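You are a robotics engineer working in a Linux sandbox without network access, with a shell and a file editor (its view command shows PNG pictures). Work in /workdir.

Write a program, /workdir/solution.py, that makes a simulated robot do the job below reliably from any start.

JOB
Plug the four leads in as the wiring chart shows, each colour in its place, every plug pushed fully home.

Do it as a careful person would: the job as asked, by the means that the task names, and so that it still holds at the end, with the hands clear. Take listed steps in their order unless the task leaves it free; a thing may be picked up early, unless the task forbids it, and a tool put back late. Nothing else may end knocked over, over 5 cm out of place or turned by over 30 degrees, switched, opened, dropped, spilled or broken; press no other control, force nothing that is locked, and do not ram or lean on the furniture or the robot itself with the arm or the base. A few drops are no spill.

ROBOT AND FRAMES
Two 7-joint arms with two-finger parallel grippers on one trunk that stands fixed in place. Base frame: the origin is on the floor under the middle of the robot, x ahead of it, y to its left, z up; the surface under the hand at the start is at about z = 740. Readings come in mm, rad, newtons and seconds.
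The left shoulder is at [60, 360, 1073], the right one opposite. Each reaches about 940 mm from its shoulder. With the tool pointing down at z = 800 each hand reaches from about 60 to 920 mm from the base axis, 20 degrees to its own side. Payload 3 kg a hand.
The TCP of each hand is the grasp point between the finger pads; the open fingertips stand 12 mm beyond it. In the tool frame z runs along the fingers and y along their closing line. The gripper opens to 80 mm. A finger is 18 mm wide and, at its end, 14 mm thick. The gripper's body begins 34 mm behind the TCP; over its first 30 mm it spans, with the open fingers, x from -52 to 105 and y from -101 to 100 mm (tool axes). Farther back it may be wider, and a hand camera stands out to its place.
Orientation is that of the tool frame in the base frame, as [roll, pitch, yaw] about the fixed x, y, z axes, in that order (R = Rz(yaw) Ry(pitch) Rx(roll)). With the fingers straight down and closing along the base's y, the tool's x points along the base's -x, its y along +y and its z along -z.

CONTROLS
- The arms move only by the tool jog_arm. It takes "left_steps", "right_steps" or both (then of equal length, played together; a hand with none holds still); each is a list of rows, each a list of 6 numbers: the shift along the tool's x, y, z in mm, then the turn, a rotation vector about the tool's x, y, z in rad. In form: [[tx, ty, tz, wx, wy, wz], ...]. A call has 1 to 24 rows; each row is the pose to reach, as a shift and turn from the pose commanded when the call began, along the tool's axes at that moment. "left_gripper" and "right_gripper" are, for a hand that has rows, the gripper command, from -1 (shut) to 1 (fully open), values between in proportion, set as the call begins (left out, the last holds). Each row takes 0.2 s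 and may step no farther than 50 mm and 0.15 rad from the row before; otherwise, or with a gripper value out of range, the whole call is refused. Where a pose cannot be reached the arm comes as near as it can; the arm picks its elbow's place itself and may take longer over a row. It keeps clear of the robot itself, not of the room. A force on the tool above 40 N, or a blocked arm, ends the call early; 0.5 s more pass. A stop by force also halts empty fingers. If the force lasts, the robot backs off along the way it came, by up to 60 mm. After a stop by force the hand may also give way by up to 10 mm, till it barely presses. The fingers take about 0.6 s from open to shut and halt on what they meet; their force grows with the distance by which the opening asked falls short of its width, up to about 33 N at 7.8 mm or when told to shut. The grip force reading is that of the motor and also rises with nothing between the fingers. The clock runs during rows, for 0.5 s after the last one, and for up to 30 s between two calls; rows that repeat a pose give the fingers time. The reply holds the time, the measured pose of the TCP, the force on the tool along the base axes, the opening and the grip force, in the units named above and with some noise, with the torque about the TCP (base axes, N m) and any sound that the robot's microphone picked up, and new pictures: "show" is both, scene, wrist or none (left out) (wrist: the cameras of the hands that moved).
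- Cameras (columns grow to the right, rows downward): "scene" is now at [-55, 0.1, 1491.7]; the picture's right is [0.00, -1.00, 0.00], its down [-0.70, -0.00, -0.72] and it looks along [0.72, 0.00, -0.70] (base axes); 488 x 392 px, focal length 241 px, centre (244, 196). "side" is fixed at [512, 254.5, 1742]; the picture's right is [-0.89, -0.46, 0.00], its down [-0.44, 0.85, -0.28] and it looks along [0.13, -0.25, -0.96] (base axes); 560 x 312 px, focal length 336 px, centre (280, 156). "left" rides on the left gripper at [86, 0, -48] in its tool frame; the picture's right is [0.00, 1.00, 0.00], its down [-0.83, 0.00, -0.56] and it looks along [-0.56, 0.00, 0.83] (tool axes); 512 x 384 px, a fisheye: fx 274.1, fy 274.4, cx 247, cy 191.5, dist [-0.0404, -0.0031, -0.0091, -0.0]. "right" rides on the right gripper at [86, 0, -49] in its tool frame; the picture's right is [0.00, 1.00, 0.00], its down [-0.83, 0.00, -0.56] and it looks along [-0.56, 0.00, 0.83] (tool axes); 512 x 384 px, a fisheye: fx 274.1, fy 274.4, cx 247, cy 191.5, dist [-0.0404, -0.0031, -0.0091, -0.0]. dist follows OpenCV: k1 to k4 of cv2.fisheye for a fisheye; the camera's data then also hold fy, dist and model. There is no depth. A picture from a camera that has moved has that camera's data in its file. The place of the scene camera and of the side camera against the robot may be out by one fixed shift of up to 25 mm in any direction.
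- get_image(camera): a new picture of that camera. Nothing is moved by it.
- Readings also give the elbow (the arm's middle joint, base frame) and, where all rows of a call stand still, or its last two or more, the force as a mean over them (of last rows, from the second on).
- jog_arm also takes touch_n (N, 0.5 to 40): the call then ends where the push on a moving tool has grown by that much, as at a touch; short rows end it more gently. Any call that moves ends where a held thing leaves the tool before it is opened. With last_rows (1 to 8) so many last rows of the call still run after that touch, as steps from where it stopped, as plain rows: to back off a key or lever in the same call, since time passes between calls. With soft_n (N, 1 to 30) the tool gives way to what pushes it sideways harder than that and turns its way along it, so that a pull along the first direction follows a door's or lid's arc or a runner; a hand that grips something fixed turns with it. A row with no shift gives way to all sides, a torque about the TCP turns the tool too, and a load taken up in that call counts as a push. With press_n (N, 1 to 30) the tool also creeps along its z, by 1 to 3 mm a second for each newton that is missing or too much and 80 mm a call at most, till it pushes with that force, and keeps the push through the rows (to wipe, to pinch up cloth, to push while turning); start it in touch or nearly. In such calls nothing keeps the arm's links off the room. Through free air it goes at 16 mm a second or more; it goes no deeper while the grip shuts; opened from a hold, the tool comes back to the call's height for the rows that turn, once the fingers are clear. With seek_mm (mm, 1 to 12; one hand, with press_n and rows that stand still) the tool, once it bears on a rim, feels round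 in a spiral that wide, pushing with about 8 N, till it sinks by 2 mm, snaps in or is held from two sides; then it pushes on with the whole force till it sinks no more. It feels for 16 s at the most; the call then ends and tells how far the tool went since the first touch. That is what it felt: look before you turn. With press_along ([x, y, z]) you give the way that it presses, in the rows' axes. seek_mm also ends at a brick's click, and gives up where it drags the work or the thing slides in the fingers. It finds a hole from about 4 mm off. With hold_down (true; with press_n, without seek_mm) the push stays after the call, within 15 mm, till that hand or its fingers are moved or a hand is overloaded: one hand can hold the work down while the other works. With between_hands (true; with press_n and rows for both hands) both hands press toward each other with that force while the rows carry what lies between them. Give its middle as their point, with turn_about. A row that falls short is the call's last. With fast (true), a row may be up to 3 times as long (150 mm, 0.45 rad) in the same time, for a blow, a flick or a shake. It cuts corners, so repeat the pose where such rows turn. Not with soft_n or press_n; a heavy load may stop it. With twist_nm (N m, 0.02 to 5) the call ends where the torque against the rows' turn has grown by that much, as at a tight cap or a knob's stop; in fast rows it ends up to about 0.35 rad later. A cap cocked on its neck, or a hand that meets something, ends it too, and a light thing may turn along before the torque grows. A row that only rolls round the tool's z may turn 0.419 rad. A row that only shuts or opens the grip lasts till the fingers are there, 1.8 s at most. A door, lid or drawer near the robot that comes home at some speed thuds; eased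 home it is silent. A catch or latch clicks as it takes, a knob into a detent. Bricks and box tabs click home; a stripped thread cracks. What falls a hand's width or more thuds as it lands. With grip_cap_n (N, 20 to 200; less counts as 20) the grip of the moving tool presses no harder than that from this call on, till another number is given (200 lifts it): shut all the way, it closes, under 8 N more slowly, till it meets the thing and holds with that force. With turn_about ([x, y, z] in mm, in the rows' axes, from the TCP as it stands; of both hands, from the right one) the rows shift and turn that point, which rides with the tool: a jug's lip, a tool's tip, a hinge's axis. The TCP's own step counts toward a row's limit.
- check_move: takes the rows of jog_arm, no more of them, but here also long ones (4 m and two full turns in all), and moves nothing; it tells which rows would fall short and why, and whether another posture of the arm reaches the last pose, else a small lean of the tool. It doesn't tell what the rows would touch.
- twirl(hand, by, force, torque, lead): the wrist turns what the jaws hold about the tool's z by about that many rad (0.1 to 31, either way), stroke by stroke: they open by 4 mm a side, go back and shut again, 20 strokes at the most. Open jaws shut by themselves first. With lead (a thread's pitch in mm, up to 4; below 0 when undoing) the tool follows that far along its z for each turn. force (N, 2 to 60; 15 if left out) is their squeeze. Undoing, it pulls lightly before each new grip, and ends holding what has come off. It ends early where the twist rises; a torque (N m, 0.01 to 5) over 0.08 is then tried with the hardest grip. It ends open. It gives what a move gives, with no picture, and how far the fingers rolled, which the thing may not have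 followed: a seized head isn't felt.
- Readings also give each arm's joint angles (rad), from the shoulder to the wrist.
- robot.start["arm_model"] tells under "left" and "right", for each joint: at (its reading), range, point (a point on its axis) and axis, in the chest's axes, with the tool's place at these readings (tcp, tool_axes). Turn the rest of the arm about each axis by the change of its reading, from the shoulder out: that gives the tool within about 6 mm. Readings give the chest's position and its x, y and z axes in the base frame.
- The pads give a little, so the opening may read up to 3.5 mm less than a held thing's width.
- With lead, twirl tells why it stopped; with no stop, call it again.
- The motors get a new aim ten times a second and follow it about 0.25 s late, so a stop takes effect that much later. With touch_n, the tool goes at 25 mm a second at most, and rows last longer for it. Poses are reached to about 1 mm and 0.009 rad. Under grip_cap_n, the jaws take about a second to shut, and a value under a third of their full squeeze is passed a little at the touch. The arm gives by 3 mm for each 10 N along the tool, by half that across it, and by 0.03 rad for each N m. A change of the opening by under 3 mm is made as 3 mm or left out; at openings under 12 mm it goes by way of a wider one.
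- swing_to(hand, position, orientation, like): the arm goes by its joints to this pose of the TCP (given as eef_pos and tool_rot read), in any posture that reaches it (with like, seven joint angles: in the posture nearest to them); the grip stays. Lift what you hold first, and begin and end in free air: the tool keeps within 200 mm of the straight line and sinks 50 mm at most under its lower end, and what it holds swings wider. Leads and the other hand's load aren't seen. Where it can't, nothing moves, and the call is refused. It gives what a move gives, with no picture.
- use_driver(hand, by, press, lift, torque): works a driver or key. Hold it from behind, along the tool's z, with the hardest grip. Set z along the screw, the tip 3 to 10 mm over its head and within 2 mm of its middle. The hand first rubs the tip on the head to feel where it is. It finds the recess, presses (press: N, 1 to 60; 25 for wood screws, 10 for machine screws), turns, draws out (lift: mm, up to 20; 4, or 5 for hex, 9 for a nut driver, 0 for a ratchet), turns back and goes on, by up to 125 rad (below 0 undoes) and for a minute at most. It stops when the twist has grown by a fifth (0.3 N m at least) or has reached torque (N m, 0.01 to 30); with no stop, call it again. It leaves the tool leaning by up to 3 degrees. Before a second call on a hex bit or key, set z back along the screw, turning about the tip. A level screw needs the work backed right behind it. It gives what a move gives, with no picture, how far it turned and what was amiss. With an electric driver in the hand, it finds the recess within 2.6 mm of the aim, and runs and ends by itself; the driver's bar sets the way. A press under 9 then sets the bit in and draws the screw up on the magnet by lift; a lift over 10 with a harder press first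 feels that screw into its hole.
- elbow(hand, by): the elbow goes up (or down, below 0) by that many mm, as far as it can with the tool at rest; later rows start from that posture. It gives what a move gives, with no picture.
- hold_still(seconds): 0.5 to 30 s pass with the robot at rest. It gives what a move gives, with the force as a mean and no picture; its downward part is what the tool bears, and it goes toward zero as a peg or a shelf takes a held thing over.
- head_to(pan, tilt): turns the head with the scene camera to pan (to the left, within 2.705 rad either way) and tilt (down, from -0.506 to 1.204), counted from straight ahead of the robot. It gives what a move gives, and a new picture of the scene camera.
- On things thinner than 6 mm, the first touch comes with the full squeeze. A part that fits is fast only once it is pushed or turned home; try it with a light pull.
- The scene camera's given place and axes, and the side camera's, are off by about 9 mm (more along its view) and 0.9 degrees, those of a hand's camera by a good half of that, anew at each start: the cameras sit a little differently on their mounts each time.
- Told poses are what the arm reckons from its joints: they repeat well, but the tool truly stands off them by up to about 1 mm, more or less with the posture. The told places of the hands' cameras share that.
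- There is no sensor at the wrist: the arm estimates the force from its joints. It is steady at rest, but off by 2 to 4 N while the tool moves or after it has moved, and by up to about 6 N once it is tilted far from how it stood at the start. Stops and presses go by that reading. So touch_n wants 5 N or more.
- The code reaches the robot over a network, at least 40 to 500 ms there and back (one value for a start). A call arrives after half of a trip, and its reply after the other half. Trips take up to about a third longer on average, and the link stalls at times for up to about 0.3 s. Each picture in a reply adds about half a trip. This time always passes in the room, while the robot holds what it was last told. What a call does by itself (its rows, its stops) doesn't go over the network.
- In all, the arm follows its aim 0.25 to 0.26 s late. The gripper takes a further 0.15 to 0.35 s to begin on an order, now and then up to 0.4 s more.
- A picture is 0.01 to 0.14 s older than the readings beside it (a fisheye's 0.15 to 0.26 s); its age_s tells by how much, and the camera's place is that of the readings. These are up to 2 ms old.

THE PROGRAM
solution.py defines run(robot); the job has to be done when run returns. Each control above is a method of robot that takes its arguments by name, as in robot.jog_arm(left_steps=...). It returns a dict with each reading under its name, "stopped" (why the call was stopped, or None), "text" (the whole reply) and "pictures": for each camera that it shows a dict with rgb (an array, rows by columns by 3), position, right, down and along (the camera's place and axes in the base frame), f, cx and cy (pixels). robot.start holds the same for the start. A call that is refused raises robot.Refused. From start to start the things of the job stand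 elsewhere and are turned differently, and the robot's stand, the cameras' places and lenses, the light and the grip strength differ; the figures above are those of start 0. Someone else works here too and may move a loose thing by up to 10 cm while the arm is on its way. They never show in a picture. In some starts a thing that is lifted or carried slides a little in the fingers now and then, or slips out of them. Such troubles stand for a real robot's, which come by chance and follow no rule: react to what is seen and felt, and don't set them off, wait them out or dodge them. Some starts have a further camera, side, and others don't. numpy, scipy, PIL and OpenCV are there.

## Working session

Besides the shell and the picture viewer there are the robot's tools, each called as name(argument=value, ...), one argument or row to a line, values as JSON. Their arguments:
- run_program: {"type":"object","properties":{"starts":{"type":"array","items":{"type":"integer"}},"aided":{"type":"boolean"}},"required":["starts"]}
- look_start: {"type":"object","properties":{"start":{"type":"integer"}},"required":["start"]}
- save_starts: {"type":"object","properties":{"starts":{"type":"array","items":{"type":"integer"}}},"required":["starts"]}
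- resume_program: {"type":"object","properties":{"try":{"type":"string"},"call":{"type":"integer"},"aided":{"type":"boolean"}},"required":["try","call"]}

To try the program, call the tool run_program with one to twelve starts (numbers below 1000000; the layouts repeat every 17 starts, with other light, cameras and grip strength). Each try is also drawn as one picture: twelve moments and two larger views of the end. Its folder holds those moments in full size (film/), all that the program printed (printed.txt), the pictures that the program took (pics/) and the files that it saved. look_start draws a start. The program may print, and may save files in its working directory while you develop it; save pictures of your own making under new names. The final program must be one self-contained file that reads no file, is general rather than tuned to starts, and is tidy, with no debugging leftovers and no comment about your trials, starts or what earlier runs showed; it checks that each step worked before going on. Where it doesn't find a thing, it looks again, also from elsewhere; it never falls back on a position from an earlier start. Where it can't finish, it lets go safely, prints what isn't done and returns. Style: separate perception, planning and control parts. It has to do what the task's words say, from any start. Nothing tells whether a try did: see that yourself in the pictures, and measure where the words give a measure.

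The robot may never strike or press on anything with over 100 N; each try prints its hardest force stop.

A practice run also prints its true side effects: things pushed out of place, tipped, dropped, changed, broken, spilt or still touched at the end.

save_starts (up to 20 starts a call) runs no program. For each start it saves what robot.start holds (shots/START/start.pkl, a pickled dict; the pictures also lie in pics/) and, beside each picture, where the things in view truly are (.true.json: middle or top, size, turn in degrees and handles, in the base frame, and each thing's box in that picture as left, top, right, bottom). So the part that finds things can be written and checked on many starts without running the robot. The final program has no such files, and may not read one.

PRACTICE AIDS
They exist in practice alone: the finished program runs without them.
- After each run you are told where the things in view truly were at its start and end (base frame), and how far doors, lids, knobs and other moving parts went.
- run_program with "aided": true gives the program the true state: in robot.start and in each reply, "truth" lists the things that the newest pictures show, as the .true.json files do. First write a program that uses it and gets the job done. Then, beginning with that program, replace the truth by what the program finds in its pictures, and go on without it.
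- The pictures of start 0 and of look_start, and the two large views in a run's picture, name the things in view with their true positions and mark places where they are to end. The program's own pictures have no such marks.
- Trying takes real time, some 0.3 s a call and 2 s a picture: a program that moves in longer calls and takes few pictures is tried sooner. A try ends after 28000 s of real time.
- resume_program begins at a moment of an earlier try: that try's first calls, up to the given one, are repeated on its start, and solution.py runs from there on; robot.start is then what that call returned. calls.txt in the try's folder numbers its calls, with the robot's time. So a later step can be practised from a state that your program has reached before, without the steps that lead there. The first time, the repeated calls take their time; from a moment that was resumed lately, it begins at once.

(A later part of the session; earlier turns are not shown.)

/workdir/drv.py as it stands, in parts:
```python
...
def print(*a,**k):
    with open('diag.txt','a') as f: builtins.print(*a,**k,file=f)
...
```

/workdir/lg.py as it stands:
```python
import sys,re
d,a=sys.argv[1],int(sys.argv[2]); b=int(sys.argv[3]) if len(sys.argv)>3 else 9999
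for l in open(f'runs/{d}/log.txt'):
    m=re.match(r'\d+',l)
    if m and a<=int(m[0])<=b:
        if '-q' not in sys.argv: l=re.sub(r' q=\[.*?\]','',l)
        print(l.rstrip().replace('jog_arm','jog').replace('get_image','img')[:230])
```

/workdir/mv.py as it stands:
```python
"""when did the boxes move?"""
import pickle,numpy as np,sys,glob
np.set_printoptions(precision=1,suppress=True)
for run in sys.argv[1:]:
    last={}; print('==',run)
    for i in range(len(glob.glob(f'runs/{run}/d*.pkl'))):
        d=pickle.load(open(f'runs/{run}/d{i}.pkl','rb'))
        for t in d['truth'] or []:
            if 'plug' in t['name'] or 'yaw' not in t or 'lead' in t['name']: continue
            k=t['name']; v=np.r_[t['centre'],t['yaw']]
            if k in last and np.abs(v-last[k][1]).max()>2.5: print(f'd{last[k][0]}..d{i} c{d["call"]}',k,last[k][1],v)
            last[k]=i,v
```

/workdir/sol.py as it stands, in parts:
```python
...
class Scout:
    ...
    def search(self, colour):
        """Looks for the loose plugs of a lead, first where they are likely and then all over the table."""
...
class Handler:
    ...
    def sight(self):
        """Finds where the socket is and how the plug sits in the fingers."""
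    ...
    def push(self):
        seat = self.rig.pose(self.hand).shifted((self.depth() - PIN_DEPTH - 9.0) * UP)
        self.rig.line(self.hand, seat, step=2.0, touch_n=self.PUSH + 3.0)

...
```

run_program(
  starts=[1701,2703,3709,4711,5713,6717,7719,8721,9723,10729,11731,12737],
  aided=true,
)

```text
start 1701: the program ran to its end; ended at 707 s after 386 calls; force stops 2, the hardest at 40 N; side effects: none; picture: runs/025_start1701/film.png
truly, at the start (base frame, mm): yellow lead middle [458.0, 153.0, 743.0]; yellow plug middle [561.0, 199.0, 747.0], turned -98.0 degrees; yellow plug middle [545.0, 80.0, 747.0], turned -98.0 degrees; red lead middle [406.0, -360.0, 743.0]; red plug middle [474.0, -270.0, 747.0], turned -69.0 degrees; red plug middle [517.0, -382.0, 747.0], turned -69.0 degrees; blue lead middle [513.0, 348.0, 743.0]; blue plug middle [620.0, 385.0, 747.0], turned -103.0 degrees; blue plug middle [592.0, 268.0, 747.0], turned -103.0 degrees; green lead middle [496.0, -118.0, 743.0]; green plug middle [604.0, -85.0, 747.0], turned -105.0 degrees; green plug middle [572.0, -201.0, 747.0], turned -105.0 degrees; strobe controller middle [751.0, 213.0, 762.0], turned -91.0 degrees; foot switch middle [760.0, 366.0, 768.0], turned -68.0 degrees; first strobe middle [750.0, 27.0, 799.0], turned -79.0 degrees; second strobe middle [760.0, -168.0, 799.0], turned -90.0 degrees
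truly, at the end (base frame, mm): yellow lead middle [712.0, 310.0, 888.0]; yellow plug middle [708.0, 252.0, 792.0], turned 128.0 degrees; yellow plug middle [720.0, 351.0, 792.0], turned 3.0 degrees; red lead middle [707.0, 146.0, 831.0]; red plug middle [708.0, 173.0, 792.0], turned 112.0 degrees; red plug middle [700.0, 58.0, 792.0], turned 34.0 degrees; blue lead middle [724.0, -83.0, 888.0]; blue plug middle [717.0, -129.0, 792.0], turned 128.0 degrees; blue plug middle [716.0, -20.0, 792.0], turned 61.0 degrees; green lead middle [713.0, -236.0, 832.0]; green plug middle [718.0, -209.0, 792.0], turned 119.0 degrees; green plug middle [702.0, -324.0, 792.0], turned 22.0 degrees
All leads are plugged in as the chart shows.
DONE 8 t 706.2 calls 385 pics 75

start 2703: the program ran to its end; ended at 698 s after 452 calls; force stops 0; side effects: none; picture: runs/025_start2703/film.png
truly, at the start (base frame, mm): yellow lead middle [558.0, 45.0, 743.0]; yellow plug middle [658.0, 97.0, 747.0], turned -94.0 degrees; yellow plug middle [649.0, -23.0, 747.0], turned -94.0 degrees; red lead middle [585.0, -362.0, 743.0]; red plug middle [672.0, -290.0, 747.0], turned -82.0 degrees; red plug middle [688.0, -409.0, 747.0], turned -82.0 degrees; blue lead middle [593.0, 311.0, 743.0]; blue plug middle [706.0, 320.0, 747.0], turned -117.0 degrees; blue plug middle [650.0, 214.0, 747.0], turned -117.0 degrees; green lead middle [552.0, -101.0, 743.0]; green plug middle [662.0, -76.0, 747.0], turned -109.0 degrees; green plug middle [623.0, -189.0, 747.0], turned -109.0 degrees; strobe controller middle [864.0, 167.0, 762.0], turned -98.0 degrees; foot switch middle [911.0, 333.0, 768.0], turned -79.0 degrees; second strobe middle [859.0, -212.0, 799.0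], turned -86.0 degrees; first strobe middle [841.0, -26.0, 799.0], turned -101.0 degrees
truly, at the end (base frame, mm): yellow lead middle [851.0, 263.0, 889.0]; yellow plug middle [828.0, 213.0, 792.0], turned 125.0 degrees; yellow plug middle [869.0, 325.0, 792.0], turned 52.0 degrees; red lead middle [825.0, 64.0, 884.0]; red plug middle [808.0, 22.0, 792.0], turned 123.0 degrees; red plug middle [816.0, 134.0, 792.0], turned 72.0 degrees; blue lead middle [831.0, -119.0, 817.0]; blue plug middle [814.0, -175.0, 792.0], turned -162.0 degrees; blue plug middle [792.0, -57.0, 792.0], turned 69.0 degrees; green lead middle [816.0, -271.0, 833.0]; green plug middle [820.0, -254.0, 792.0], turned 126.0 degrees; green plug middle [825.0, -354.0, 792.0], turned 51.0 degrees
Setback: the fingers missed the YELLOW plug
All leads are plugged in as the chart shows.
DONE 8 t 697.4 calls 451 pics 86

start 3709: the program ran to its end; ended at 758 s after 424 calls; force stops 1, the hardest at 40 N; side effects: none; picture: runs/025_start3709/film.png
truly, at the start (base frame, mm): yellow lead middle [512.0, 23.0, 743.0]; yellow plug middle [558.0, 126.0, 747.0], turned -56.0 degrees; yellow plug middle [625.0, 26.0, 747.0], turned -56.0 degrees; red lead middle [490.0, -270.0, 744.0]; red plug middle [596.0, -232.0, 747.0], turned -104.0 degrees; red plug middle [570.0, -349.0, 747.0], turned -102.0 degrees; blue lead middle [501.0, 229.0, 743.0]; blue plug middle [543.0, 334.0, 747.0], turned -54.0 degrees; blue plug middle [614.0, 237.0, 747.0], turned -54.0 degrees; green lead middle [482.0, -161.0, 745.0]; green plug middle [517.0, -54.0, 747.0], turned -51.0 degrees; green plug middle [594.0, -147.0, 747.0], turned -50.0 degrees; strobe controller middle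 [778.0, 209.0, 762.0], turned -95.0 degrees; foot switch middle [805.0, 373.0, 768.0], turned -80.0 degrees; second strobe middle [752.0, -165.0, 799.0], turned -90.0 degrees; third strobe middle [780.0, -343.0, 799.0], turned -90.0 degrees
truly, at the end (base frame, mm): yellow lead middle [760.0, 300.0, 887.0]; yellow plug middle [739.0, 252.0, 792.0], turned 107.0 degrees; yellow plug middle [763.0, 366.0, 792.0], turned 58.0 degrees; red lead middle [754.0, 116.0, 885.0]; red plug middle [737.0, 69.0, 792.0], turned 126.0 degrees; red plug middle [732.0, 173.0, 792.0], turned 82.0 degrees; blue lead middle [702.0, -40.0, 824.0]; blue plug middle [716.0, -8.0, 792.0], turned 117.0 degrees; blue plug middle [710.0, -124.0, 792.0], turned 61.0 degrees; green lead middle [733.0, -261.0, 888.0]; green plug middle [738.0, -304.0, 792.0], turned 142.0 degrees; green plug middle [709.0, -205.0, 792.0], turned 86.0 degrees
All leads are plugged in as the chart shows.
DONE 8 t 757.0 calls 423 pics 81

start 4711: the program ran to its end; ended at 717 s after 457 calls; force stops 1, the hardest at 40 N; side effects: none; picture: runs/025_start4711/film.png
truly, at the start (base frame, mm): yellow lead middle [534.0, 0.0, 743.0]; yellow plug middle [617.0, 76.0, 747.0], turned -79.0 degrees; yellow plug middle [639.0, -42.0, 747.0], turned -79.0 degrees; red lead middle [538.0, -414.0, 743.0]; red plug middle [621.0, -338.0, 747.0], turned -79.0 degrees; red plug middle [643.0, -456.0, 747.0], turned -79.0 degrees; blue lead middle [505.0, 251.0, 743.0]; blue plug middle [613.0, 284.0, 747.0], turned -105.0 degrees; blue plug middle [582.0, 168.0, 747.0], turned -105.0 degrees; green lead middle [475.0, -182.0, 743.0]; green plug middle [515.0, -76.0, 747.0], turned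 -53.0 degrees; green plug middle [588.0, -172.0, 747.0], turned -53.0 degrees; strobe controller middle [788.0, 168.0, 762.0], turned -88.0 degrees; foot switch middle [838.0, 305.0, 768.0], turned -88.0 degrees; second strobe middle [802.0, -215.0, 799.0], turned -90.0 degrees; third strobe middle [816.0, -409.0, 799.0], turned -122.0 degrees
truly, at the end (base frame, mm): yellow lead middle [781.0, 242.0, 886.0]; yellow plug middle [744.0, 206.0, 792.0], turned 88.0 degrees; yellow plug middle [795.0, 304.0, 792.0], turned 53.0 degrees; red lead middle [753.0, 96.0, 824.0]; red plug middle [747.0, 126.0, 792.0], turned 124.0 degrees; red plug middle [779.0, 14.0, 792.0], turned 52.0 degrees; blue lead middle [753.0, -92.0, 825.0]; blue plug middle [764.0, -64.0, 792.0], turned 109.0 degrees; blue plug middle [760.0, -175.0, 792.0], turned 62.0 degrees; green lead middle [769.0, -276.0, 830.0]; green plug middle [760.0, -255.0, 792.0], turned 125.0 degrees; green plug middle [802.0, -352.0, 792.0], turned 70.0 degrees
Setback: the hand has no room at STROBE 3 IN
All leads are plugged in as the chart shows.
DONE 8 t 716.7 calls 456 pics 87

start 5713: the program ran to its end; ended at 726 s after 441 calls; force stops 0; side effects: none; picture: runs/025_start5713/film.png
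truly, at the start (base frame, mm): yellow lead middle [458.0, 153.0, 743.0]; yellow plug middle [561.0, 199.0, 747.0], turned -98.0 degrees; yellow plug middle [545.0, 80.0, 747.0], turned -98.0 degrees; red lead middle [406.0, -360.0, 743.0]; red plug middle [474.0, -270.0, 747.0], turned -69.0 degrees; red plug middle [517.0, -382.0, 747.0], turned -69.0 degrees; blue lead middle [513.0, 348.0, 743.0]; blue plug middle [620.0, 385.0, 747.0], turned -103.0 degrees; blue plug middle [592.0, 268.0, 747.0], turned -103.0 degrees; green lead middle [496.0, -118.0, 743.0]; green plug middle [604.0, -85.0, 747.0], turned -105.0 degrees; green plug middle [572.0, -201.0, 747.0], turned -105.0 degrees; strobe controller middle [751.0, 213.0, 762.0], turned -91.0 degrees; second strobe middle [760.0, -168.0, 799.0], turned -90.0 degrees; foot switch middle [760.0, 366.0, 768.0], turned -68.0 degrees; third strobe middle [753.0, -352.0, 799.0], turned -76.0 degrees
truly, at the end (base frame, mm): yellow lead middle [711.0, 311.0, 888.0]; yellow plug middle [709.0, 253.0, 792.0], turned 128.0 degrees; yellow plug middle [720.0, 350.0, 792.0], turned -1.0 degrees; red lead middle [707.0, 145.0, 830.0]; red plug middle [708.0, 173.0, 792.0], turned 119.0 degrees; red plug middle [700.0, 59.0, 792.0], turned 18.0 degrees; blue lead middle [706.0, -46.0, 824.0]; blue plug middle [716.0, -20.0, 792.0], turned 119.0 degrees; blue plug middle [717.0, -128.0, 792.0], turned 60.0 degrees; green lead middle [714.0, -238.0, 831.0]; green plug middle [717.0, -209.0, 792.0], turned 119.0 degrees; green plug middle [701.0, -324.0, 792.0], turned 12.0 degrees
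All leads are plugged in as the chart shows.
DONE 8 t 725.3 calls 440 pics 80

start 6717: the program ran to its end; ended at 672 s after 427 calls; force stops 2, the hardest at 40 N; side effects: none; picture: runs/025_start6717/film.png
truly, at the start (base frame, mm): yellow lead middle [534.0, 0.0, 743.0]; yellow plug middle [617.0, 76.0, 747.0], turned -79.0 degrees; yellow plug middle [639.0, -42.0, 747.0], turned -79.0 degrees; red lead middle [538.0, -414.0, 743.0]; red plug middle [621.0, -338.0, 747.0], turned -79.0 degrees; red plug middle [643.0, -456.0, 747.0], turned -79.0 degrees; blue lead middle [505.0, 251.0, 743.0]; blue plug middle [613.0, 284.0, 747.0], turned -105.0 degrees; blue plug middle [582.0, 168.0, 747.0], turned -105.0 degrees; green lead middle [475.0, -182.0, 743.0]; green plug middle [515.0, -76.0, 747.0], turned -53.0 degrees; green plug middle [588.0, -172.0, 747.0], turned -53.0 degrees; strobe controller middle [788.0, 168.0, 762.0], turned -88.0 degrees; second strobe middle [802.0, -215.0, 799.0], turned -90.0 degrees; foot switch middle [838.0, 305.0, 768.0], turned -88.0 degrees
truly, at the end (base frame, mm): yellow lead middle [759.0, 254.0, 887.0]; yellow plug middle [744.0, 206.0, 792.0], turned 104.0 degrees; yellow plug middle [795.0, 304.0, 792.0], turned 62.0 degrees; red lead middle [753.0, 96.0, 825.0]; red plug middle [747.0, 126.0, 792.0], turned 123.0 degrees; red plug middle [779.0, 14.0, 792.0], turned 52.0 degrees; blue lead middle [753.0, -92.0, 824.0]; blue plug middle [764.0, -64.0, 792.0], turned 122.0 degrees; blue plug middle [760.0, -175.0, 792.0], turned 55.0 degrees; green lead middle [770.0, -276.0, 833.0]; green plug middle [760.0, -255.0, 792.0], turned 124.0 degrees; green plug middle [802.0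, -352.0, 792.0], turned 37.0 degrees
All leads are plugged in as the chart shows.
DONE 8 t 672.3 calls 426 pics 81

start 7719: the program ran to its end; ended at 810 s after 405 calls; force stops 2, the hardest at 48 N; side effects: none; picture: runs/025_start7719/film.png
truly, at the start (base frame, mm): yellow lead middle [458.0, 153.0, 743.0]; yellow plug middle [561.0, 199.0, 747.0], turned -98.0 degrees; yellow plug middle [545.0, 80.0, 747.0], turned -98.0 degrees; red lead middle [406.0, -360.0, 743.0]; red plug middle [474.0, -270.0, 747.0], turned -69.0 degrees; red plug middle [517.0, -382.0, 747.0], turned -69.0 degrees; blue lead middle [513.0, 348.0, 743.0]; blue plug middle [620.0, 385.0, 747.0], turned -103.0 degrees; blue plug middle [592.0, 268.0, 747.0], turned -103.0 degrees; green lead middle [496.0, -118.0, 743.0]; green plug middle [604.0, -85.0, 747.0], turned -105.0 degrees; green plug middle [572.0, -201.0, 747.0], turned -105.0 degrees; second strobe middle [760.0, -168.0, 799.0], turned -90.0 degrees; third strobe middle [753.0, -352.0, 799.0], turned -76.0 degrees; first strobe middle [750.0, 27.0, 799.0], turned -79.0 degrees; strobe controller middle [751.0, 213.0, 762.0], turned -91.0 degrees
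truly, at the end (base frame, mm): yellow lead middle [708.0, 292.0, 887.0]; yellow plug middle [709.0, 253.0, 792.0], turned 154.0 degrees; yellow plug middle [721.0, 350.0, 792.0], turned 60.0 degrees; red lead middle [717.0, 105.0, 886.0]; red plug middle [701.0, 58.0, 792.0], turned 122.0 degrees; red plug middle [708.0, 173.0, 792.0], turned 81.0 degrees; blue lead middle [721.0, -83.0, 888.0]; blue plug middle [717.0, -129.0, 792.0], turned 152.0 degrees; blue plug middle [716.0, -20.0, 792.0], turned 66.0 degrees; green lead middle [704.0, -234.0, 835.0]; green plug middle [718.0, -209.0, 792.0], turned 110.0 degrees; green plug middle [703.0, -324.0, 792.0], turned 75.0 degrees
All leads are plugged in as the chart shows.
DONE 8 t 809.4 calls 404 pics 78

start 8721: the program ran to its end; ended at 737 s after 438 calls; force stops 0; side effects: none; picture: runs/025_start8721/film.png
truly, at the start (base frame, mm): yellow lead middle [558.0, 45.0, 743.0]; yellow plug middle [658.0, 97.0, 747.0], turned -94.0 degrees; yellow plug middle [649.0, -23.0, 747.0], turned -94.0 degrees; red lead middle [585.0, -362.0, 743.0]; red plug middle [672.0, -290.0, 747.0], turned -82.0 degrees; red plug middle [688.0, -409.0, 747.0], turned -82.0 degrees; blue lead middle [593.0, 311.0, 743.0]; blue plug middle [706.0, 320.0, 747.0], turned -117.0 degrees; blue plug middle [650.0, 214.0, 747.0], turned -117.0 degrees; green lead middle [552.0, -101.0, 743.0]; green plug middle [662.0, -76.0, 747.0], turned -109.0 degrees; green plug middle [623.0, -189.0, 747.0], turned -109.0 degrees; second strobe middle [859.0, -212.0, 799.0], turned -86.0 degrees
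truly, at the end (base frame, mm): yellow lead middle [855.0, 260.0, 888.0]; yellow plug middle [828.0, 213.0, 792.0], turned 108.0 degrees; yellow plug middle [869.0, 325.0, 792.0], turned 55.0 degrees; red lead middle [812.0, 65.0, 887.0]; red plug middle [807.0, 22.0, 792.0], turned 125.0 degrees; red plug middle [816.0, 134.0, 792.0], turned 69.0 degrees; blue lead middle [803.0, -127.0, 887.0]; blue plug middle [814.0, -175.0, 792.0], turned 143.0 degrees; blue plug middle [792.0, -57.0, 792.0], turned 74.0 degrees; green lead middle [815.0, -271.0, 833.0]; green plug middle [820.0, -254.0, 792.0], turned 127.0 degrees; green plug middle [825.0, -354.0, 792.0], turned 59.0 degrees
All leads are plugged in as the chart shows.
DONE 8 t 736.7 calls 437 pics 82

start 9723: the program ran to its end; ended at 677 s after 421 calls; force stops 0; side effects: none; picture: runs/025_start9723/film.png
truly, at the start (base frame, mm): yellow lead middle [543.0, 189.0, 745.0]; yellow plug middle [651.0, 210.0, 747.0], turned -111.0 degrees; yellow plug middle [614.0, 101.0, 747.0], turned -110.0 degrees; red lead middle [560.0, -155.0, 743.0]; red plug middle [672.0, -138.0, 747.0], turned -113.0 degrees; red plug middle [624.0, -248.0, 747.0], turned -113.0 degrees; blue lead middle [629.0, 551.0, 743.0]; blue plug middle [741.0, 564.0, 747.0], turned -115.0 degrees; blue plug middle [690.0, 456.0, 747.0], turned -115.0 degrees; green lead middle [500.0, 112.0, 743.0]; green plug middle [605.0, 155.0, 747.0], turned -99.0 degrees; green plug middle [585.0, 38.0, 747.0], turned -99.0 degrees; second strobe middle [823.0, -62.0, 799.0], turned -87.0 degrees; third strobe middle [852.0, -257.0, 799.0], turned -105.0 degrees; strobe controller middle [800.0, 318.0, 762.0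], turned -90.0 degrees; first strobe middle [802.0, 128.0, 799.0], turned -79.0 degrees
truly, at the end (base frame, mm): yellow lead middle [779.0, 400.0, 888.0]; yellow plug middle [758.0, 358.0, 792.0], turned 115.0 degrees; yellow plug middle [788.0, 464.0, 792.0], turned 52.0 degrees; red lead middle [759.0, 208.0, 887.0]; red plug middle [753.0, 159.0, 792.0], turned 120.0 degrees; red plug middle [758.0, 278.0, 792.0], turned 81.0 degrees; blue lead middle [790.0, 23.0, 886.0]; blue plug middle [778.0, -25.0, 792.0], turned 122.0 degrees; blue plug middle [769.0, 81.0, 792.0], turned 89.0 degrees; green lead middle [800.0, -167.0, 888.0]; green plug middle [821.0, -207.0, 792.0], turned 149.0 degrees; green plug middle [782.0, -105.0, 792.0], turned 65.0 degrees
All leads are plugged in as the chart shows.
DONE 8 t 676.7 calls 420 pics 82

start 10729: the program ran to its end; ended at 914 s after 464 calls; force stops 0; side effects: none; picture: runs/025_start10729/film.png
truly, at the start (base frame, mm): yellow lead middle [534.0, 0.0, 743.0]; yellow plug middle [617.0, 77.0, 747.0], turned -79.0 degrees; yellow plug middle [639.0, -41.0, 747.0], turned -79.0 degrees; red lead middle [538.0, -414.0, 743.0]; red plug middle [621.0, -337.0, 747.0], turned -79.0 degrees; red plug middle [644.0, -455.0, 747.0], turned -79.0 degrees; blue lead middle [505.0, 252.0, 743.0]; blue plug middle [613.0, 284.0, 747.0], turned -105.0 degrees; blue plug middle [582.0, 168.0, 747.0], turned -105.0 degrees; green lead middle [475.0, -182.0, 743.0]; green plug middle [515.0, -76.0, 747.0], turned -53.0 degrees; green plug middle [588.0, -172.0, 747.0], turned -53.0 degrees; strobe controller middle [788.0, 168.0, 762.0], turned -88.0 degrees; second strobe middle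 [803.0, -215.0, 799.0], turned -90.0 degrees; foot switch middle [838.0, 306.0, 768.0], turned -88.0 degrees; first strobe middle [814.0, -33.0, 799.0], turned -101.0 degrees
truly, at the end (base frame, mm): yellow lead middle [780.0, 243.0, 886.0]; yellow plug middle [744.0, 206.0, 792.0], turned 120.0 degrees; yellow plug middle [795.0, 304.0, 792.0], turned 59.0 degrees; red lead middle [776.0, 63.0, 886.0]; red plug middle [779.0, 14.0, 792.0], turned 132.0 degrees; red plug middle [747.0, 126.0, 792.0], turned 81.0 degrees; blue lead middle [753.0, -88.0, 841.0]; blue plug middle [765.0, -64.0, 792.0], turned 121.0 degrees; blue plug middle [760.0, -175.0, 792.0], turned 35.0 degrees; green lead middle [764.0, -275.0, 835.0]; green plug middle [760.0, -255.0, 792.0], turned 125.0 degrees; green plug middle [802.0, -352.0, 792.0], turned 90.0 degrees
Setback: the hand has no room at STROBE 3 IN
All leads are plugged in as the chart shows.
DONE 8 t 913.4 calls 463 pics 90

start 11731: the program ran to its end; ended at 758 s after 385 calls; force stops 0; side effects: none; picture: runs/025_start11731/film.png
truly, at the start (base frame, mm): yellow lead middle [458.0, 153.0, 743.0]; yellow plug middle [561.0, 199.0, 747.0], turned -98.0 degrees; yellow plug middle [545.0, 80.0, 747.0], turned -98.0 degrees; red lead middle [406.0, -360.0, 743.0]; red plug middle [474.0, -270.0, 747.0], turned -69.0 degrees; red plug middle [517.0, -382.0, 747.0], turned -69.0 degrees; blue lead middle [513.0, 348.0, 743.0]; blue plug middle [620.0, 385.0, 747.0], turned -103.0 degrees; blue plug middle [592.0, 268.0, 747.0], turned -103.0 degrees; green lead middle [496.0, -118.0, 743.0]; green plug middle [604.0, -85.0, 747.0], turned -105.0 degrees; green plug middle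 [572.0, -201.0, 747.0], turned -105.0 degrees; strobe controller middle [751.0, 213.0, 762.0], turned -91.0 degrees; second strobe middle [760.0, -168.0, 799.0], turned -90.0 degrees; foot switch middle [760.0, 366.0, 768.0], turned -68.0 degrees; third strobe middle [753.0, -352.0, 799.0], turned -76.0 degrees
truly, at the end (base frame, mm): yellow lead middle [711.0, 310.0, 888.0]; yellow plug middle [708.0, 253.0, 792.0], turned 122.0 degrees; yellow plug middle [720.0, 350.0, 792.0], turned 0.0 degrees; red lead middle [707.0, 145.0, 830.0]; red plug middle [708.0, 173.0, 792.0], turned 115.0 degrees; red plug middle [700.0, 58.0, 792.0], turned 18.0 degrees; blue lead middle [724.0, -83.0, 888.0]; blue plug middle [717.0, -129.0, 792.0], turned 126.0 degrees; blue plug middle [716.0, -20.0, 792.0], turned 68.0 degrees; green lead middle [714.0, -238.0, 832.0]; green plug middle [718.0, -209.0, 792.0], turned 119.0 degrees; green plug middle [702.0, -324.0, 792.0], turned 8.0 degrees
All leads are plugged in as the chart shows.
DONE 8 t 757.4 calls 384 pics 75

start 12737: the program ran to its end; ended at 788 s after 460 calls; force stops 2, the hardest at 40 N; side effects: none; picture: runs/025_start12737/film.png
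truly, at the start (base frame, mm): yellow lead middle [451.0, 165.0, 743.0]; yellow plug middle [563.0, 157.0, 747.0], turned -126.0 degrees; yellow plug middle [493.0, 60.0, 747.0], turned -126.0 degrees; red lead middle [440.0, -388.0, 743.0]; red plug middle [505.0, -296.0, 747.0], turned -68.0 degrees; red plug middle [551.0, -407.0, 747.0], turned -68.0 degrees; blue lead middle [476.0, 362.0, 743.0]; blue plug middle [589.0, 358.0, 747.0], turned -124.0 degrees; blue plug middle [522.0, 258.0, 747.0], turned -124.0 degrees; green lead middle [411.0, -131.0, 743.0]; green plug middle [504.0, -65.0, 747.0], turned -87.0 degrees; green plug middle [511.0, -185.0, 747.0], turned -87.0 degrees; foot switch middle [732.0, 358.0, 768.0], turned -92.0 degrees; strobe controller middle [765.0, 222.0, 762.0], turned -86.0 degrees; first strobe middle [745.0, 16.0, 799.0], turned -96.0 degrees; second strobe middle [745.0, -171.0, 799.0], turned -86.0 degrees
truly, at the end (base frame, mm): yellow lead middle [696.0, 275.0, 835.0]; yellow plug middle [689.0, 360.0, 792.0], turned 105.0 degrees; yellow plug middle [719.0, 259.0, 792.0], turned 62.0 degrees; red lead middle [732.0, 108.0, 884.0]; red plug middle [708.0, 60.0, 792.0], turned 123.0 degrees; red plug middle [725.0, 179.0, 792.0], turned 83.0 degrees; blue lead middle [717.0, -88.0, 884.0]; blue plug middle [700.0, -134.0, 792.0], turned 131.0 degrees; blue plug middle [698.0, -19.0, 792.0], turned 68.0 degrees; green lead middle [709.0, -232.0, 831.0]; green plug middle [706.0, -214.0, 792.0], turned 138.0 degrees; green plug middle [735.0, -308.0, 792.0], turned 54.0 degrees
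All leads are plugged in as the chart shows.
DONE 8 t 788.0 calls 459 pics 83
```

```bash
cd /workdir; cat > ab.py <<'E'
"""only the abnormal lines of diag"""
import sys,re,glob
for r in sorted(glob.glob(f'runs/{sys.argv[1]}_*')):
    L=[l.rstrip() for l in open(r+'/diag.txt')]; s=int(r.split('start')[1])
    moves=sum("'move'" in l for l in L); print('==',r[5:],'layout',s%17,'moves',moves,L[-1])
    head=''
    for l in L:
        if re.match(r'\[c\d+ d\d+\] [A-Z]{3,6} lean',l): head=l; bad='daring 0.0' not in l or float(re.search(r'cost (\S+)',l)[1])>6
        else:
            bad='Setback' in l or 'False' in l and 'move' not in l or 'Not done' in l
            m=re.match(r'   push.*calls (\d+)',l); bad|=bool(m and int(m[1])>3)
            m=re.match(r'   enter calls (\d+)',l); bad|=bool(m and int(m[1])>4)
            m=re.match(r'   aim.*along (\S+) across (\S+) up (\S+) yaw (\S+)',l); bad|=bool(m and (max(abs(float(m[1])),abs(float(m[2])))>4.5 or abs(float(m[4]))>14))
            m=re.match(r'   sight.*centre err \[(.*?)\] socket err \[(.*?)\]',l); bad|=bool(m and max(abs(float(x)) for x in (m[1]+' '+m[2]).split())>4.5)
            m=re.search(r'rel \[ *(\S+)',l); bad|=bool(m and float(m[1])>-65)
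            if l.startswith('heights'): bad='None' in l or max(eval(l[8:].replace('None','0')))>5
            if l.startswith('   end'): bad='792.0' not in l and '791' not in l
        if bad:
            if head and head is not l: print(head.replace("'",'').replace('array','')[:130])
            head=''; print(l.replace("'",'').replace('array','')[:170])
    for l in open(r+'/log.txt'):
        m=re.search(r'limit at (\d+) N',l)
        if m and ('press_n' not in l or int(m[1])>45): print('   STOP',re.sub(r' q=\[.*?\]','',l)[:150].rstrip(),m[1])
E
python3 ab.py 025; python3 mv.py $(cd runs; ls -d 025*) | grep -B1 -v == | grep -v '^--'
```

```text
== 025_start10729 layout 2 moves 2 DONE 8 t 913.4 calls 463 pics 90
[c76 d19] GREEN lean 0.52 skew -0.25 (STROBE 3, IN) right cost 4.4 yaw 0.15 daring 0.0 t 157.7
[c108 d24] Setback: the hand has no room at STROBE 3 IN
[c186 d39] BLUE lean 0.52 skew 0.00 (STROBE 2, IN) left cost 0.6 yaw -0.15 daring 0.0 t 357.8
   enter calls 3 False depth 3.9
[c268 d56] YELLOW lean 0.52 skew 0.00 (CONTROL, PEDAL) left cost 1.2 yaw -0.60 daring 0.0 t 525.5
   enter calls 3 False depth 0.2
== 025_start11731 layout 1 moves 1 DONE 8 t 757.4 calls 384 pics 75
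[c76 d19] GREEN lean 0.52 skew -0.25 (STROBE 3, IN) right cost 6.1 yaw -0.30 daring 0.0 t 151.5
== 025_start12737 layout 4 moves 4 DONE 8 t 788.0 calls 459 pics 83
   STOP 150 jog_arm l t=258.4 p=[479.0, 70.8, 754.8] F=[-1.1, -0.8, -0.9] w=29.9  {'touch_n': 6.0} ['stopped in row 10 (left hand): the force on the tool pass 40
== 025_start1701 layout 1 moves 1 DONE 8 t 706.2 calls 385 pics 75
[c77 d19] GREEN lean 0.52 skew -0.25 (STROBE 3, IN) right cost 6.1 yaw -0.30 daring 0.0 t 142.9
   STOP 254 jog_arm l t=455.0 p=[713.1, 354.2, 808.0] F=[-1.7, -3.1, -0.7] w=13.3  {'touch_n': 28.0} ['heard: snap', 'stopped in row 10 (left hand): the force 40
== 025_start2703 layout 0 moves 3 DONE 8 t 697.4 calls 451 pics 86
[c72 d19] YELLOW lean 0.79 skew -0.50 (CONTROL, PEDAL) left cost 1.2 yaw -0.15 daring 0.0 t 120.0
[c88 d21] Setback: the fingers missed the YELLOW plug
== 025_start3709 layout 3 moves 3 DONE 8 t 757.0 calls 423 pics 81
   STOP 341 jog_arm l t=609.1 p=[702.9, -204.2, 811.1] F=[0.9, 0.2, -2.4] w=12.9  {'touch_n': 28.0} ['stopped in row 14 (left hand): the force on the tool pas 40
== 025_start4711 layout 2 moves 3 DONE 8 t 716.7 calls 456 pics 87
[c75 d19] GREEN lean 0.52 skew -0.50 (STROBE 3, IN) right cost 5.1 yaw 0.15 daring 0.0 t 130.0
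[c109 d24] Setback: the hand has no room at STROBE 3 IN
   STOP 227 jog_arm l t=358.8 p=[537.3, -114.3, 754.3] F=[-2.0, -1.5, 0.5] w=13.3  {'touch_n': 6.0} ['stopped in row 10 (left hand): the force on the tool pas 40
== 025_start5713 layout 1 moves 3 DONE 8 t 725.3 calls 440 pics 80
[c76 d19] GREEN lean 0.52 skew -0.50 (STROBE 3, IN) right cost 6.5 yaw -0.30 daring 0.0 t 129.1
== 025_start6717 layout 2 moves 3 DONE 8 t 672.3 calls 426 pics 81
[c257 d50] YELLOW lean -0.30 skew 0.00 (move, False, ([-233.,   83.])) left cost 0.2 yaw -0.34 daring 0.0 t 414.0
   aim [c266 d52] err along -1.7 across -0.0 up 1.0 yaw 20 tilt 81 rel [-67.  42.] dir 97
   STOP 273 jog_arm l t=441.3 p=[562.8, 386.1, 754.0] F=[1.0, -0.2, 0.3] w=13.2  {'touch_n': 6.0} ['stopped in row 10 (left hand): the force on the tool passe 40
== 025_start7719 layout 1 moves 2 DONE 8 t 809.4 calls 404 pics 78
[c77 d19] GREEN lean 0.52 skew -0.25 (STROBE 3, IN) right cost 6.2 yaw -0.30 daring 0.0 t 155.7
   push [c105 d24] from 10.6 to 33.5 calls 4 True [-0.1 -0.3 -6.1]
   STOP 105 jog_arm r t=218.0 p=[696.8, -329.7, 802.8] F=[-0.1, -0.3, -6.1] w=13.0  {'press_n': 21.0} ['stopped in row 7 (right hand): the force on the tool p 48
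== 025_start8721 layout 0 moves 3 DONE 8 t 736.7 calls 437 pics 82
== 025_start9723 layout 16 moves 3 DONE 8 t 676.7 calls 420 pics 82
```

```bash
cd /workdir && python3 lg.py 025_start2703 79 89 | cut -c1-150; sed -n '/^\[c186/,/^\[c2[2-4]/p;/^\[c268/,/^\[c3/p' runs/025_start10729/diag.txt | cut -c1-170;  grep -E "seek_mm" runs/025_start10729/log.txt | sed 's/ q=\[[^]]*\]//' | cut -c1-300
```

```text
79 jog l t=129.6 p=[730.3, 266.4, 847.4] F=[2.0, -0.8, 1.1] w=52.1  {'left_gripper': 0.30000000000000004}
80 jog l t=130.7 p=[719.1, 284.2, 795.1] F=[1.0, 1.6, 1.1] w=52.1
81 jog l t=131.7 p=[719.3, 284.9, 775.0] F=[1.2, 1.8, 0.6] w=52.1
82 jog l t=134.4 p=[719.1, 284.2, 754.6] F=[0.7, 0.2, 0.1] w=52.1  {'touch_n': 6.0} ["stopped in row 10 (left hand): the force on the tool changed by 
83 jog l t=140.0 p=[718.5, 284.3, 755.1] F=[-0.9, -0.6, 1.9] w=18.9  {'left_gripper': -1.0}
84 swing_to l t=141.1 p=[721.6, 281.1, 795.1] F=[0.7, 0.6, 2.0] w=13.6 dq=0.01
85 jog l t=141.9 p=[721.9, 281.9, 775.6] F=[1.8, 0.3, 0.4] w=13.6
86 jog l t=144.0 p=[722.1, 281.8, 762.1] F=[-1.0, 0.0, -0.4] w=13.6  {'touch_n': 6.0} ["stopped in row 8 (left hand): the force on the tool changed by
87 jog l t=145.2 p=[721.5, 281.6, 762.6] F=[-0.1, -0.9, -0.4] w=29.4  {'left_gripper': -0.25}
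88 jog l t=146.4 p=[721.6, 281.5, 805.8] F=[0.9, -0.2, -0.4] w=29.4
89 swing_to l t=148.1 p=[661.5, 281.0, 865.2] F=[1.9, -1.4, 0.8] w=29.4 dq=0.00
[c186 d39] BLUE lean 0.52 skew 0.00 ('STROBE 2', 'IN') left cost 0.6 yaw -0.15 daring 0.0 t 357.8
   aim [c196 d41] err along 4.0 across 1.0 up 0.0 yaw -0 tilt 90 rel [-114.   83.] dir -161
   sight [c209 d44] theta 65.1 true tilt 16 centre err [0.3 0.  1.9] socket err [2.6 0.4] w 12.9
   enter calls 3 False depth 3.9
   sight [c220 d47] theta 42.1 true tilt 3 centre err [ 1.8 -0.1  1.9] socket err [2.9 0.5] w 13.1
   push [c224 d47] from 9.3 to 27.7 calls 2 True [-4.8  2.9 21.3]
   end [c227 d48] [760.0, -175.0, 792.0] 0
[c227 d48] YELLOW lean 0.79 skew 0.00 ('PEDAL', 'OUT') left cost 1.4 yaw -0.60 daring 0.0 t 448.2
[c268 d56] YELLOW lean 0.52 skew 0.00 ('CONTROL', 'PEDAL') left cost 1.2 yaw -0.60 daring 0.0 t 525.5
   aim [c277 d58] err along 2.4 across 0.4 up 0.0 yaw 1 tilt 90 rel [-122.   17.] dir 143
   sight [c290 d61] theta 64.4 true tilt 16 centre err [ 0.2 -0.9  1.8] socket err [ 2.7 -1. ] w 13.1
   enter calls 3 False depth 0.2
   sight [c301 d64] theta 59.0 true tilt 12 centre err [ 1.8 -0.3  1.4] socket err [ 2.9 -1.1] w 13.1
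   enter calls 3 True depth 15.7
   push [c306 d64] from 15.7 to 28.1 calls 2 True [-4.8 -1.2 18.9]
   end [c309 d65] [744.0, 206.0, 792.0] 1
[c309 d65] RED lean -0.30 skew 0.00 ('move', False, array([647.,  40.])) right cost 0.6 yaw -3.14 daring 0.0 t 613.4
67 jog_arm r t=140.4 p=[754.1, -260.2, 820.2] F=[1.6, 1.2, 2.1] w=12.9  {'press_n': 12.0, 'seek_mm': 7.0} ['the right tool went since the first touch: [-0.6, -1.0, -16.9]', 'stopped in row 1 (right hand): it sank and bears again, or is held from two sides; the commanded pose is now the measured one'
136 jog_arm r t=260.1 p=[794.9, -352.5, 828.5] F=[2.2, 0.4, 2.8] w=13.3  {'press_n': 12.0, 'seek_mm': 7.0} ['the right tool went since the first touch: [-0.3, 0.8, -11.8]', 'stopped in row 1 (right hand): it sank and bears again, or is held from two sides; the commanded pose is now the measured one'
212 jog_arm l t=421.6 p=[759.2, -171.2, 833.7] F=[-6.1, 1.0, 9.9] w=13.1  {'press_n': 12.0, 'seek_mm': 7.0} ['the left tool went since the first touch: [4.0, 4.7, -4.9]']
259 jog_arm l t=508.6 p=[788.5, 309.5, 820.7] F=[-0.6, -1.9, 2.1] w=12.9  {'press_n': 12.0, 'seek_mm': 7.0} ['the left tool went since the first touch: [-1.4, 0.6, -18.1]', 'stopped in row 1 (left hand): it sank and bears again, or is held from two sides; the commanded pose is now the measured one']
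293 jog_arm l t=584.5 p=[745.1, 205.4, 836.7] F=[-0.2, 0.0, 7.7] w=13.1  {'press_n': 12.0, 'seek_mm': 7.0} ['the left tool went since the first touch: [4.5, -4.3, -1.4]']
304 jog_arm l t=603.3 p=[737.0, 212.2, 820.6] F=[-2.4, -3.6, 1.1] w=13.1  {'press_n': 12.0, 'seek_mm': 7.0} ['the left tool went since the first touch: [0.4, -0.3, -6.4]', 'stopped in row 1 (left hand): it sank and bears again, or is held from two sides; the commanded pose is now the measured one']
379 jog_arm l t=750.7 p=[740.6, 127.8, 820.9] F=[-2.3, -0.8, 2.5] w=12.9  {'press_n': 12.0, 'seek_mm': 7.0} ['the left tool went since the first touch: [-2.0, 0.1, -18.2]', 'stopped in row 1 (left hand): it sank and bears again, or is held from two sides; the commanded pose is now the measured one']
439 jog_arm l t=862.2 p=[772.2, 14.5, 819.1] F=[-1.0, -1.3, 3.4] w=13.1  {'press_n': 12.0, 'seek_mm': 7.0} ['the left tool went since the first touch: [-1.7, -0.5, -18.8]', 'stopped in row 1 (left hand): it sank and bears again, or is held from two sides; the commanded pose is now the measured one']
```

```bash
cd /workdir && cat > t_bias.py <<'E'
import re,glob,sys,numpy as np
for r in sorted(glob.glob('runs/024_*')+glob.glob('runs/025_*')):
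    L=open(r+'/log.txt').read().split('\n'); out={'l':[],'r':[]}
    P=lambda l: np.array(eval(re.search(r'p=(\[.*?\])',l)[1]))
    for i,l in enumerate(L):
        if "'touch_n': 10.0" in l:
            seek='seek_mm' in L[i+1] and '7.0' in L[i+1]
            e=P(L[i+1] if seek else l)-P(L[i-1]); out[l.split()[2]].append('%.1f%s'%(e[0],'s' if seek else ''))
    D=open(r+'/diag.txt').read(); se={'l':[],'r':[]}; h=None
    for l in D.split('\n'):
        m=re.search(r' (left|right) cost',l)
        if m: h=m[1][0]
        m=re.search(r'socket err \[ *(\S+)',l)
        if m: se[h].append(m[1])
    print(r[9:],*[f"{h}: {' '.join(out[h])} (err {' '.join(se[h])})" for h in 'lr'])
E
python3 t_bias.py
```

```text
start19 l: -0.9 0.3 (err -0.9 -2.) r: -0.5s -2.9s 0.9 -4.0s 0.8 -1.4 (err 0.7 2.3 1.9 0.4 0.8 0.8 1.9)
start22 l: 0.6 -0.2 0.0 2.7s 0.7 (err -1.4 -1.7 -1.8 -1. -1.2) r: -1.1s -0.3 0.2 (err 0.5 0.3 -0.1)
start29 l: -0.5 -0.2 -0.4s 0.0 -0.1 (err -0.7 0.1 -0.2 0.3 0.8) r: -1.5s 0.0 -0.5 (err 1.4 1.1 1.2)
start31 l: -1.1s -0.4 -1.1s -0.5 (err 0.2 0.7 0.4 1.) r: 0.7 0.4 0.8 0.3 (err -2.1 -2.7 -1.5 -1.7)
start32 l: -0.3 -0.1 -0.1 -0.8 (err 0.3 -0.2 1.7 1.5) r: -0.4 -1.0s -0.2 -0.5 (err 1. 1.7 0.9 0.4)
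start33 l: -0.6 -0.1 -0.4 0.4 0.7 0.6 (err 0. -0.2 -0.2 -0. -0.3 -1.4) r: -0.3 -1.1s (err -0.3 0.7)
start10729 l: 4.4s -0.1 -1.8s 4.9s -0.4s -2.2s -1.9s (err 2.6 2.9 1.2 2.7 2.9 3.9 2.2) r: -0.7s -1.1s -0.4 (err 0.8 2.6 2.4 1.)
start11731 l: 0.1 0.5s -0.3 -0.3 (err -0.4 0. 0. 0.) r: -0.7 -0.9s 0.5 -0.1 (err 0.8 0.4 -0.1 0.1)
start12737 l: -0.2 -2.1s 0.2 -0.5s -0.2 0.0s (err -0.6 0.6 -0.8 0.7 0.3 0.6) r: -0.2 0.6 (err 0.9 -0.3)
start1701 l: 1.0 0.4 -0.9s 0.3 (err -0.8 -0.7 0.1 -0.) r: 0.6 -0.9s -0.5 0.1 (err 0.6 0.5 0.1 1.1)
start2703 l: -0.1 0.0 0.5 0.0 0.7 (err -1. -1.3 -1.8 -0.7 -0.7) r: 0.0 -0.1 0.0 (err -1.3 -1.8 -1.7)
start3709 l: -0.7 0.1 0.7 0.2 -0.9 (err 0.1 0.6 0.2 1.1 2.) r: -0.9 -1.9s 0.3 (err 2.2 2.8 2.)
start4711 l: -0.5 0.0 0.1 (err 0. 0.1 -2.3) r: 0.5 0.0 -0.9 0.4 -0.2 (err -1.6 -1.3 -1.4 -2.4 -1.9 -1.4)
start5713 l: -0.1 -0.7 (err -0.6 -0.4) r: -0.3 -0.7s 0.0 0.2 0.4 -0.1 (err 0.3 -0.1 -0.5 0.6 -0.7 -0.7)
start6717 l: 0.2 -0.4 0.2s (err -0.8 -1.3 -0.8) r: -0.2 -1.8s -1.0 0.0 -0.8 (err -0.1 2. 0.3 1.4 1.2)
start7719 l: -0.2 -1.2 -1.7s 0.1 -0.5 (err 0.5 0.7 0.9 1.9 1.1) r: -0.2 -1.6s -0.4 (err 0.9 -0.3 0.4)
start8721 l: -0.3s -0.5 -1.8s -0.1 0.3 (err 0.2 0.3 1.2 0.9 1.2) r: -0.5 -0.6 0.0 (err 0.6 0.6 0.5)
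start9723 l: -1.1 -0.5 -0.5 0.0 0.2 -0.1 -0.4 (err 0.8 1.1 1.1 0.7 0.1 1. 0.2) r: -0.5s (err -0.5)
```

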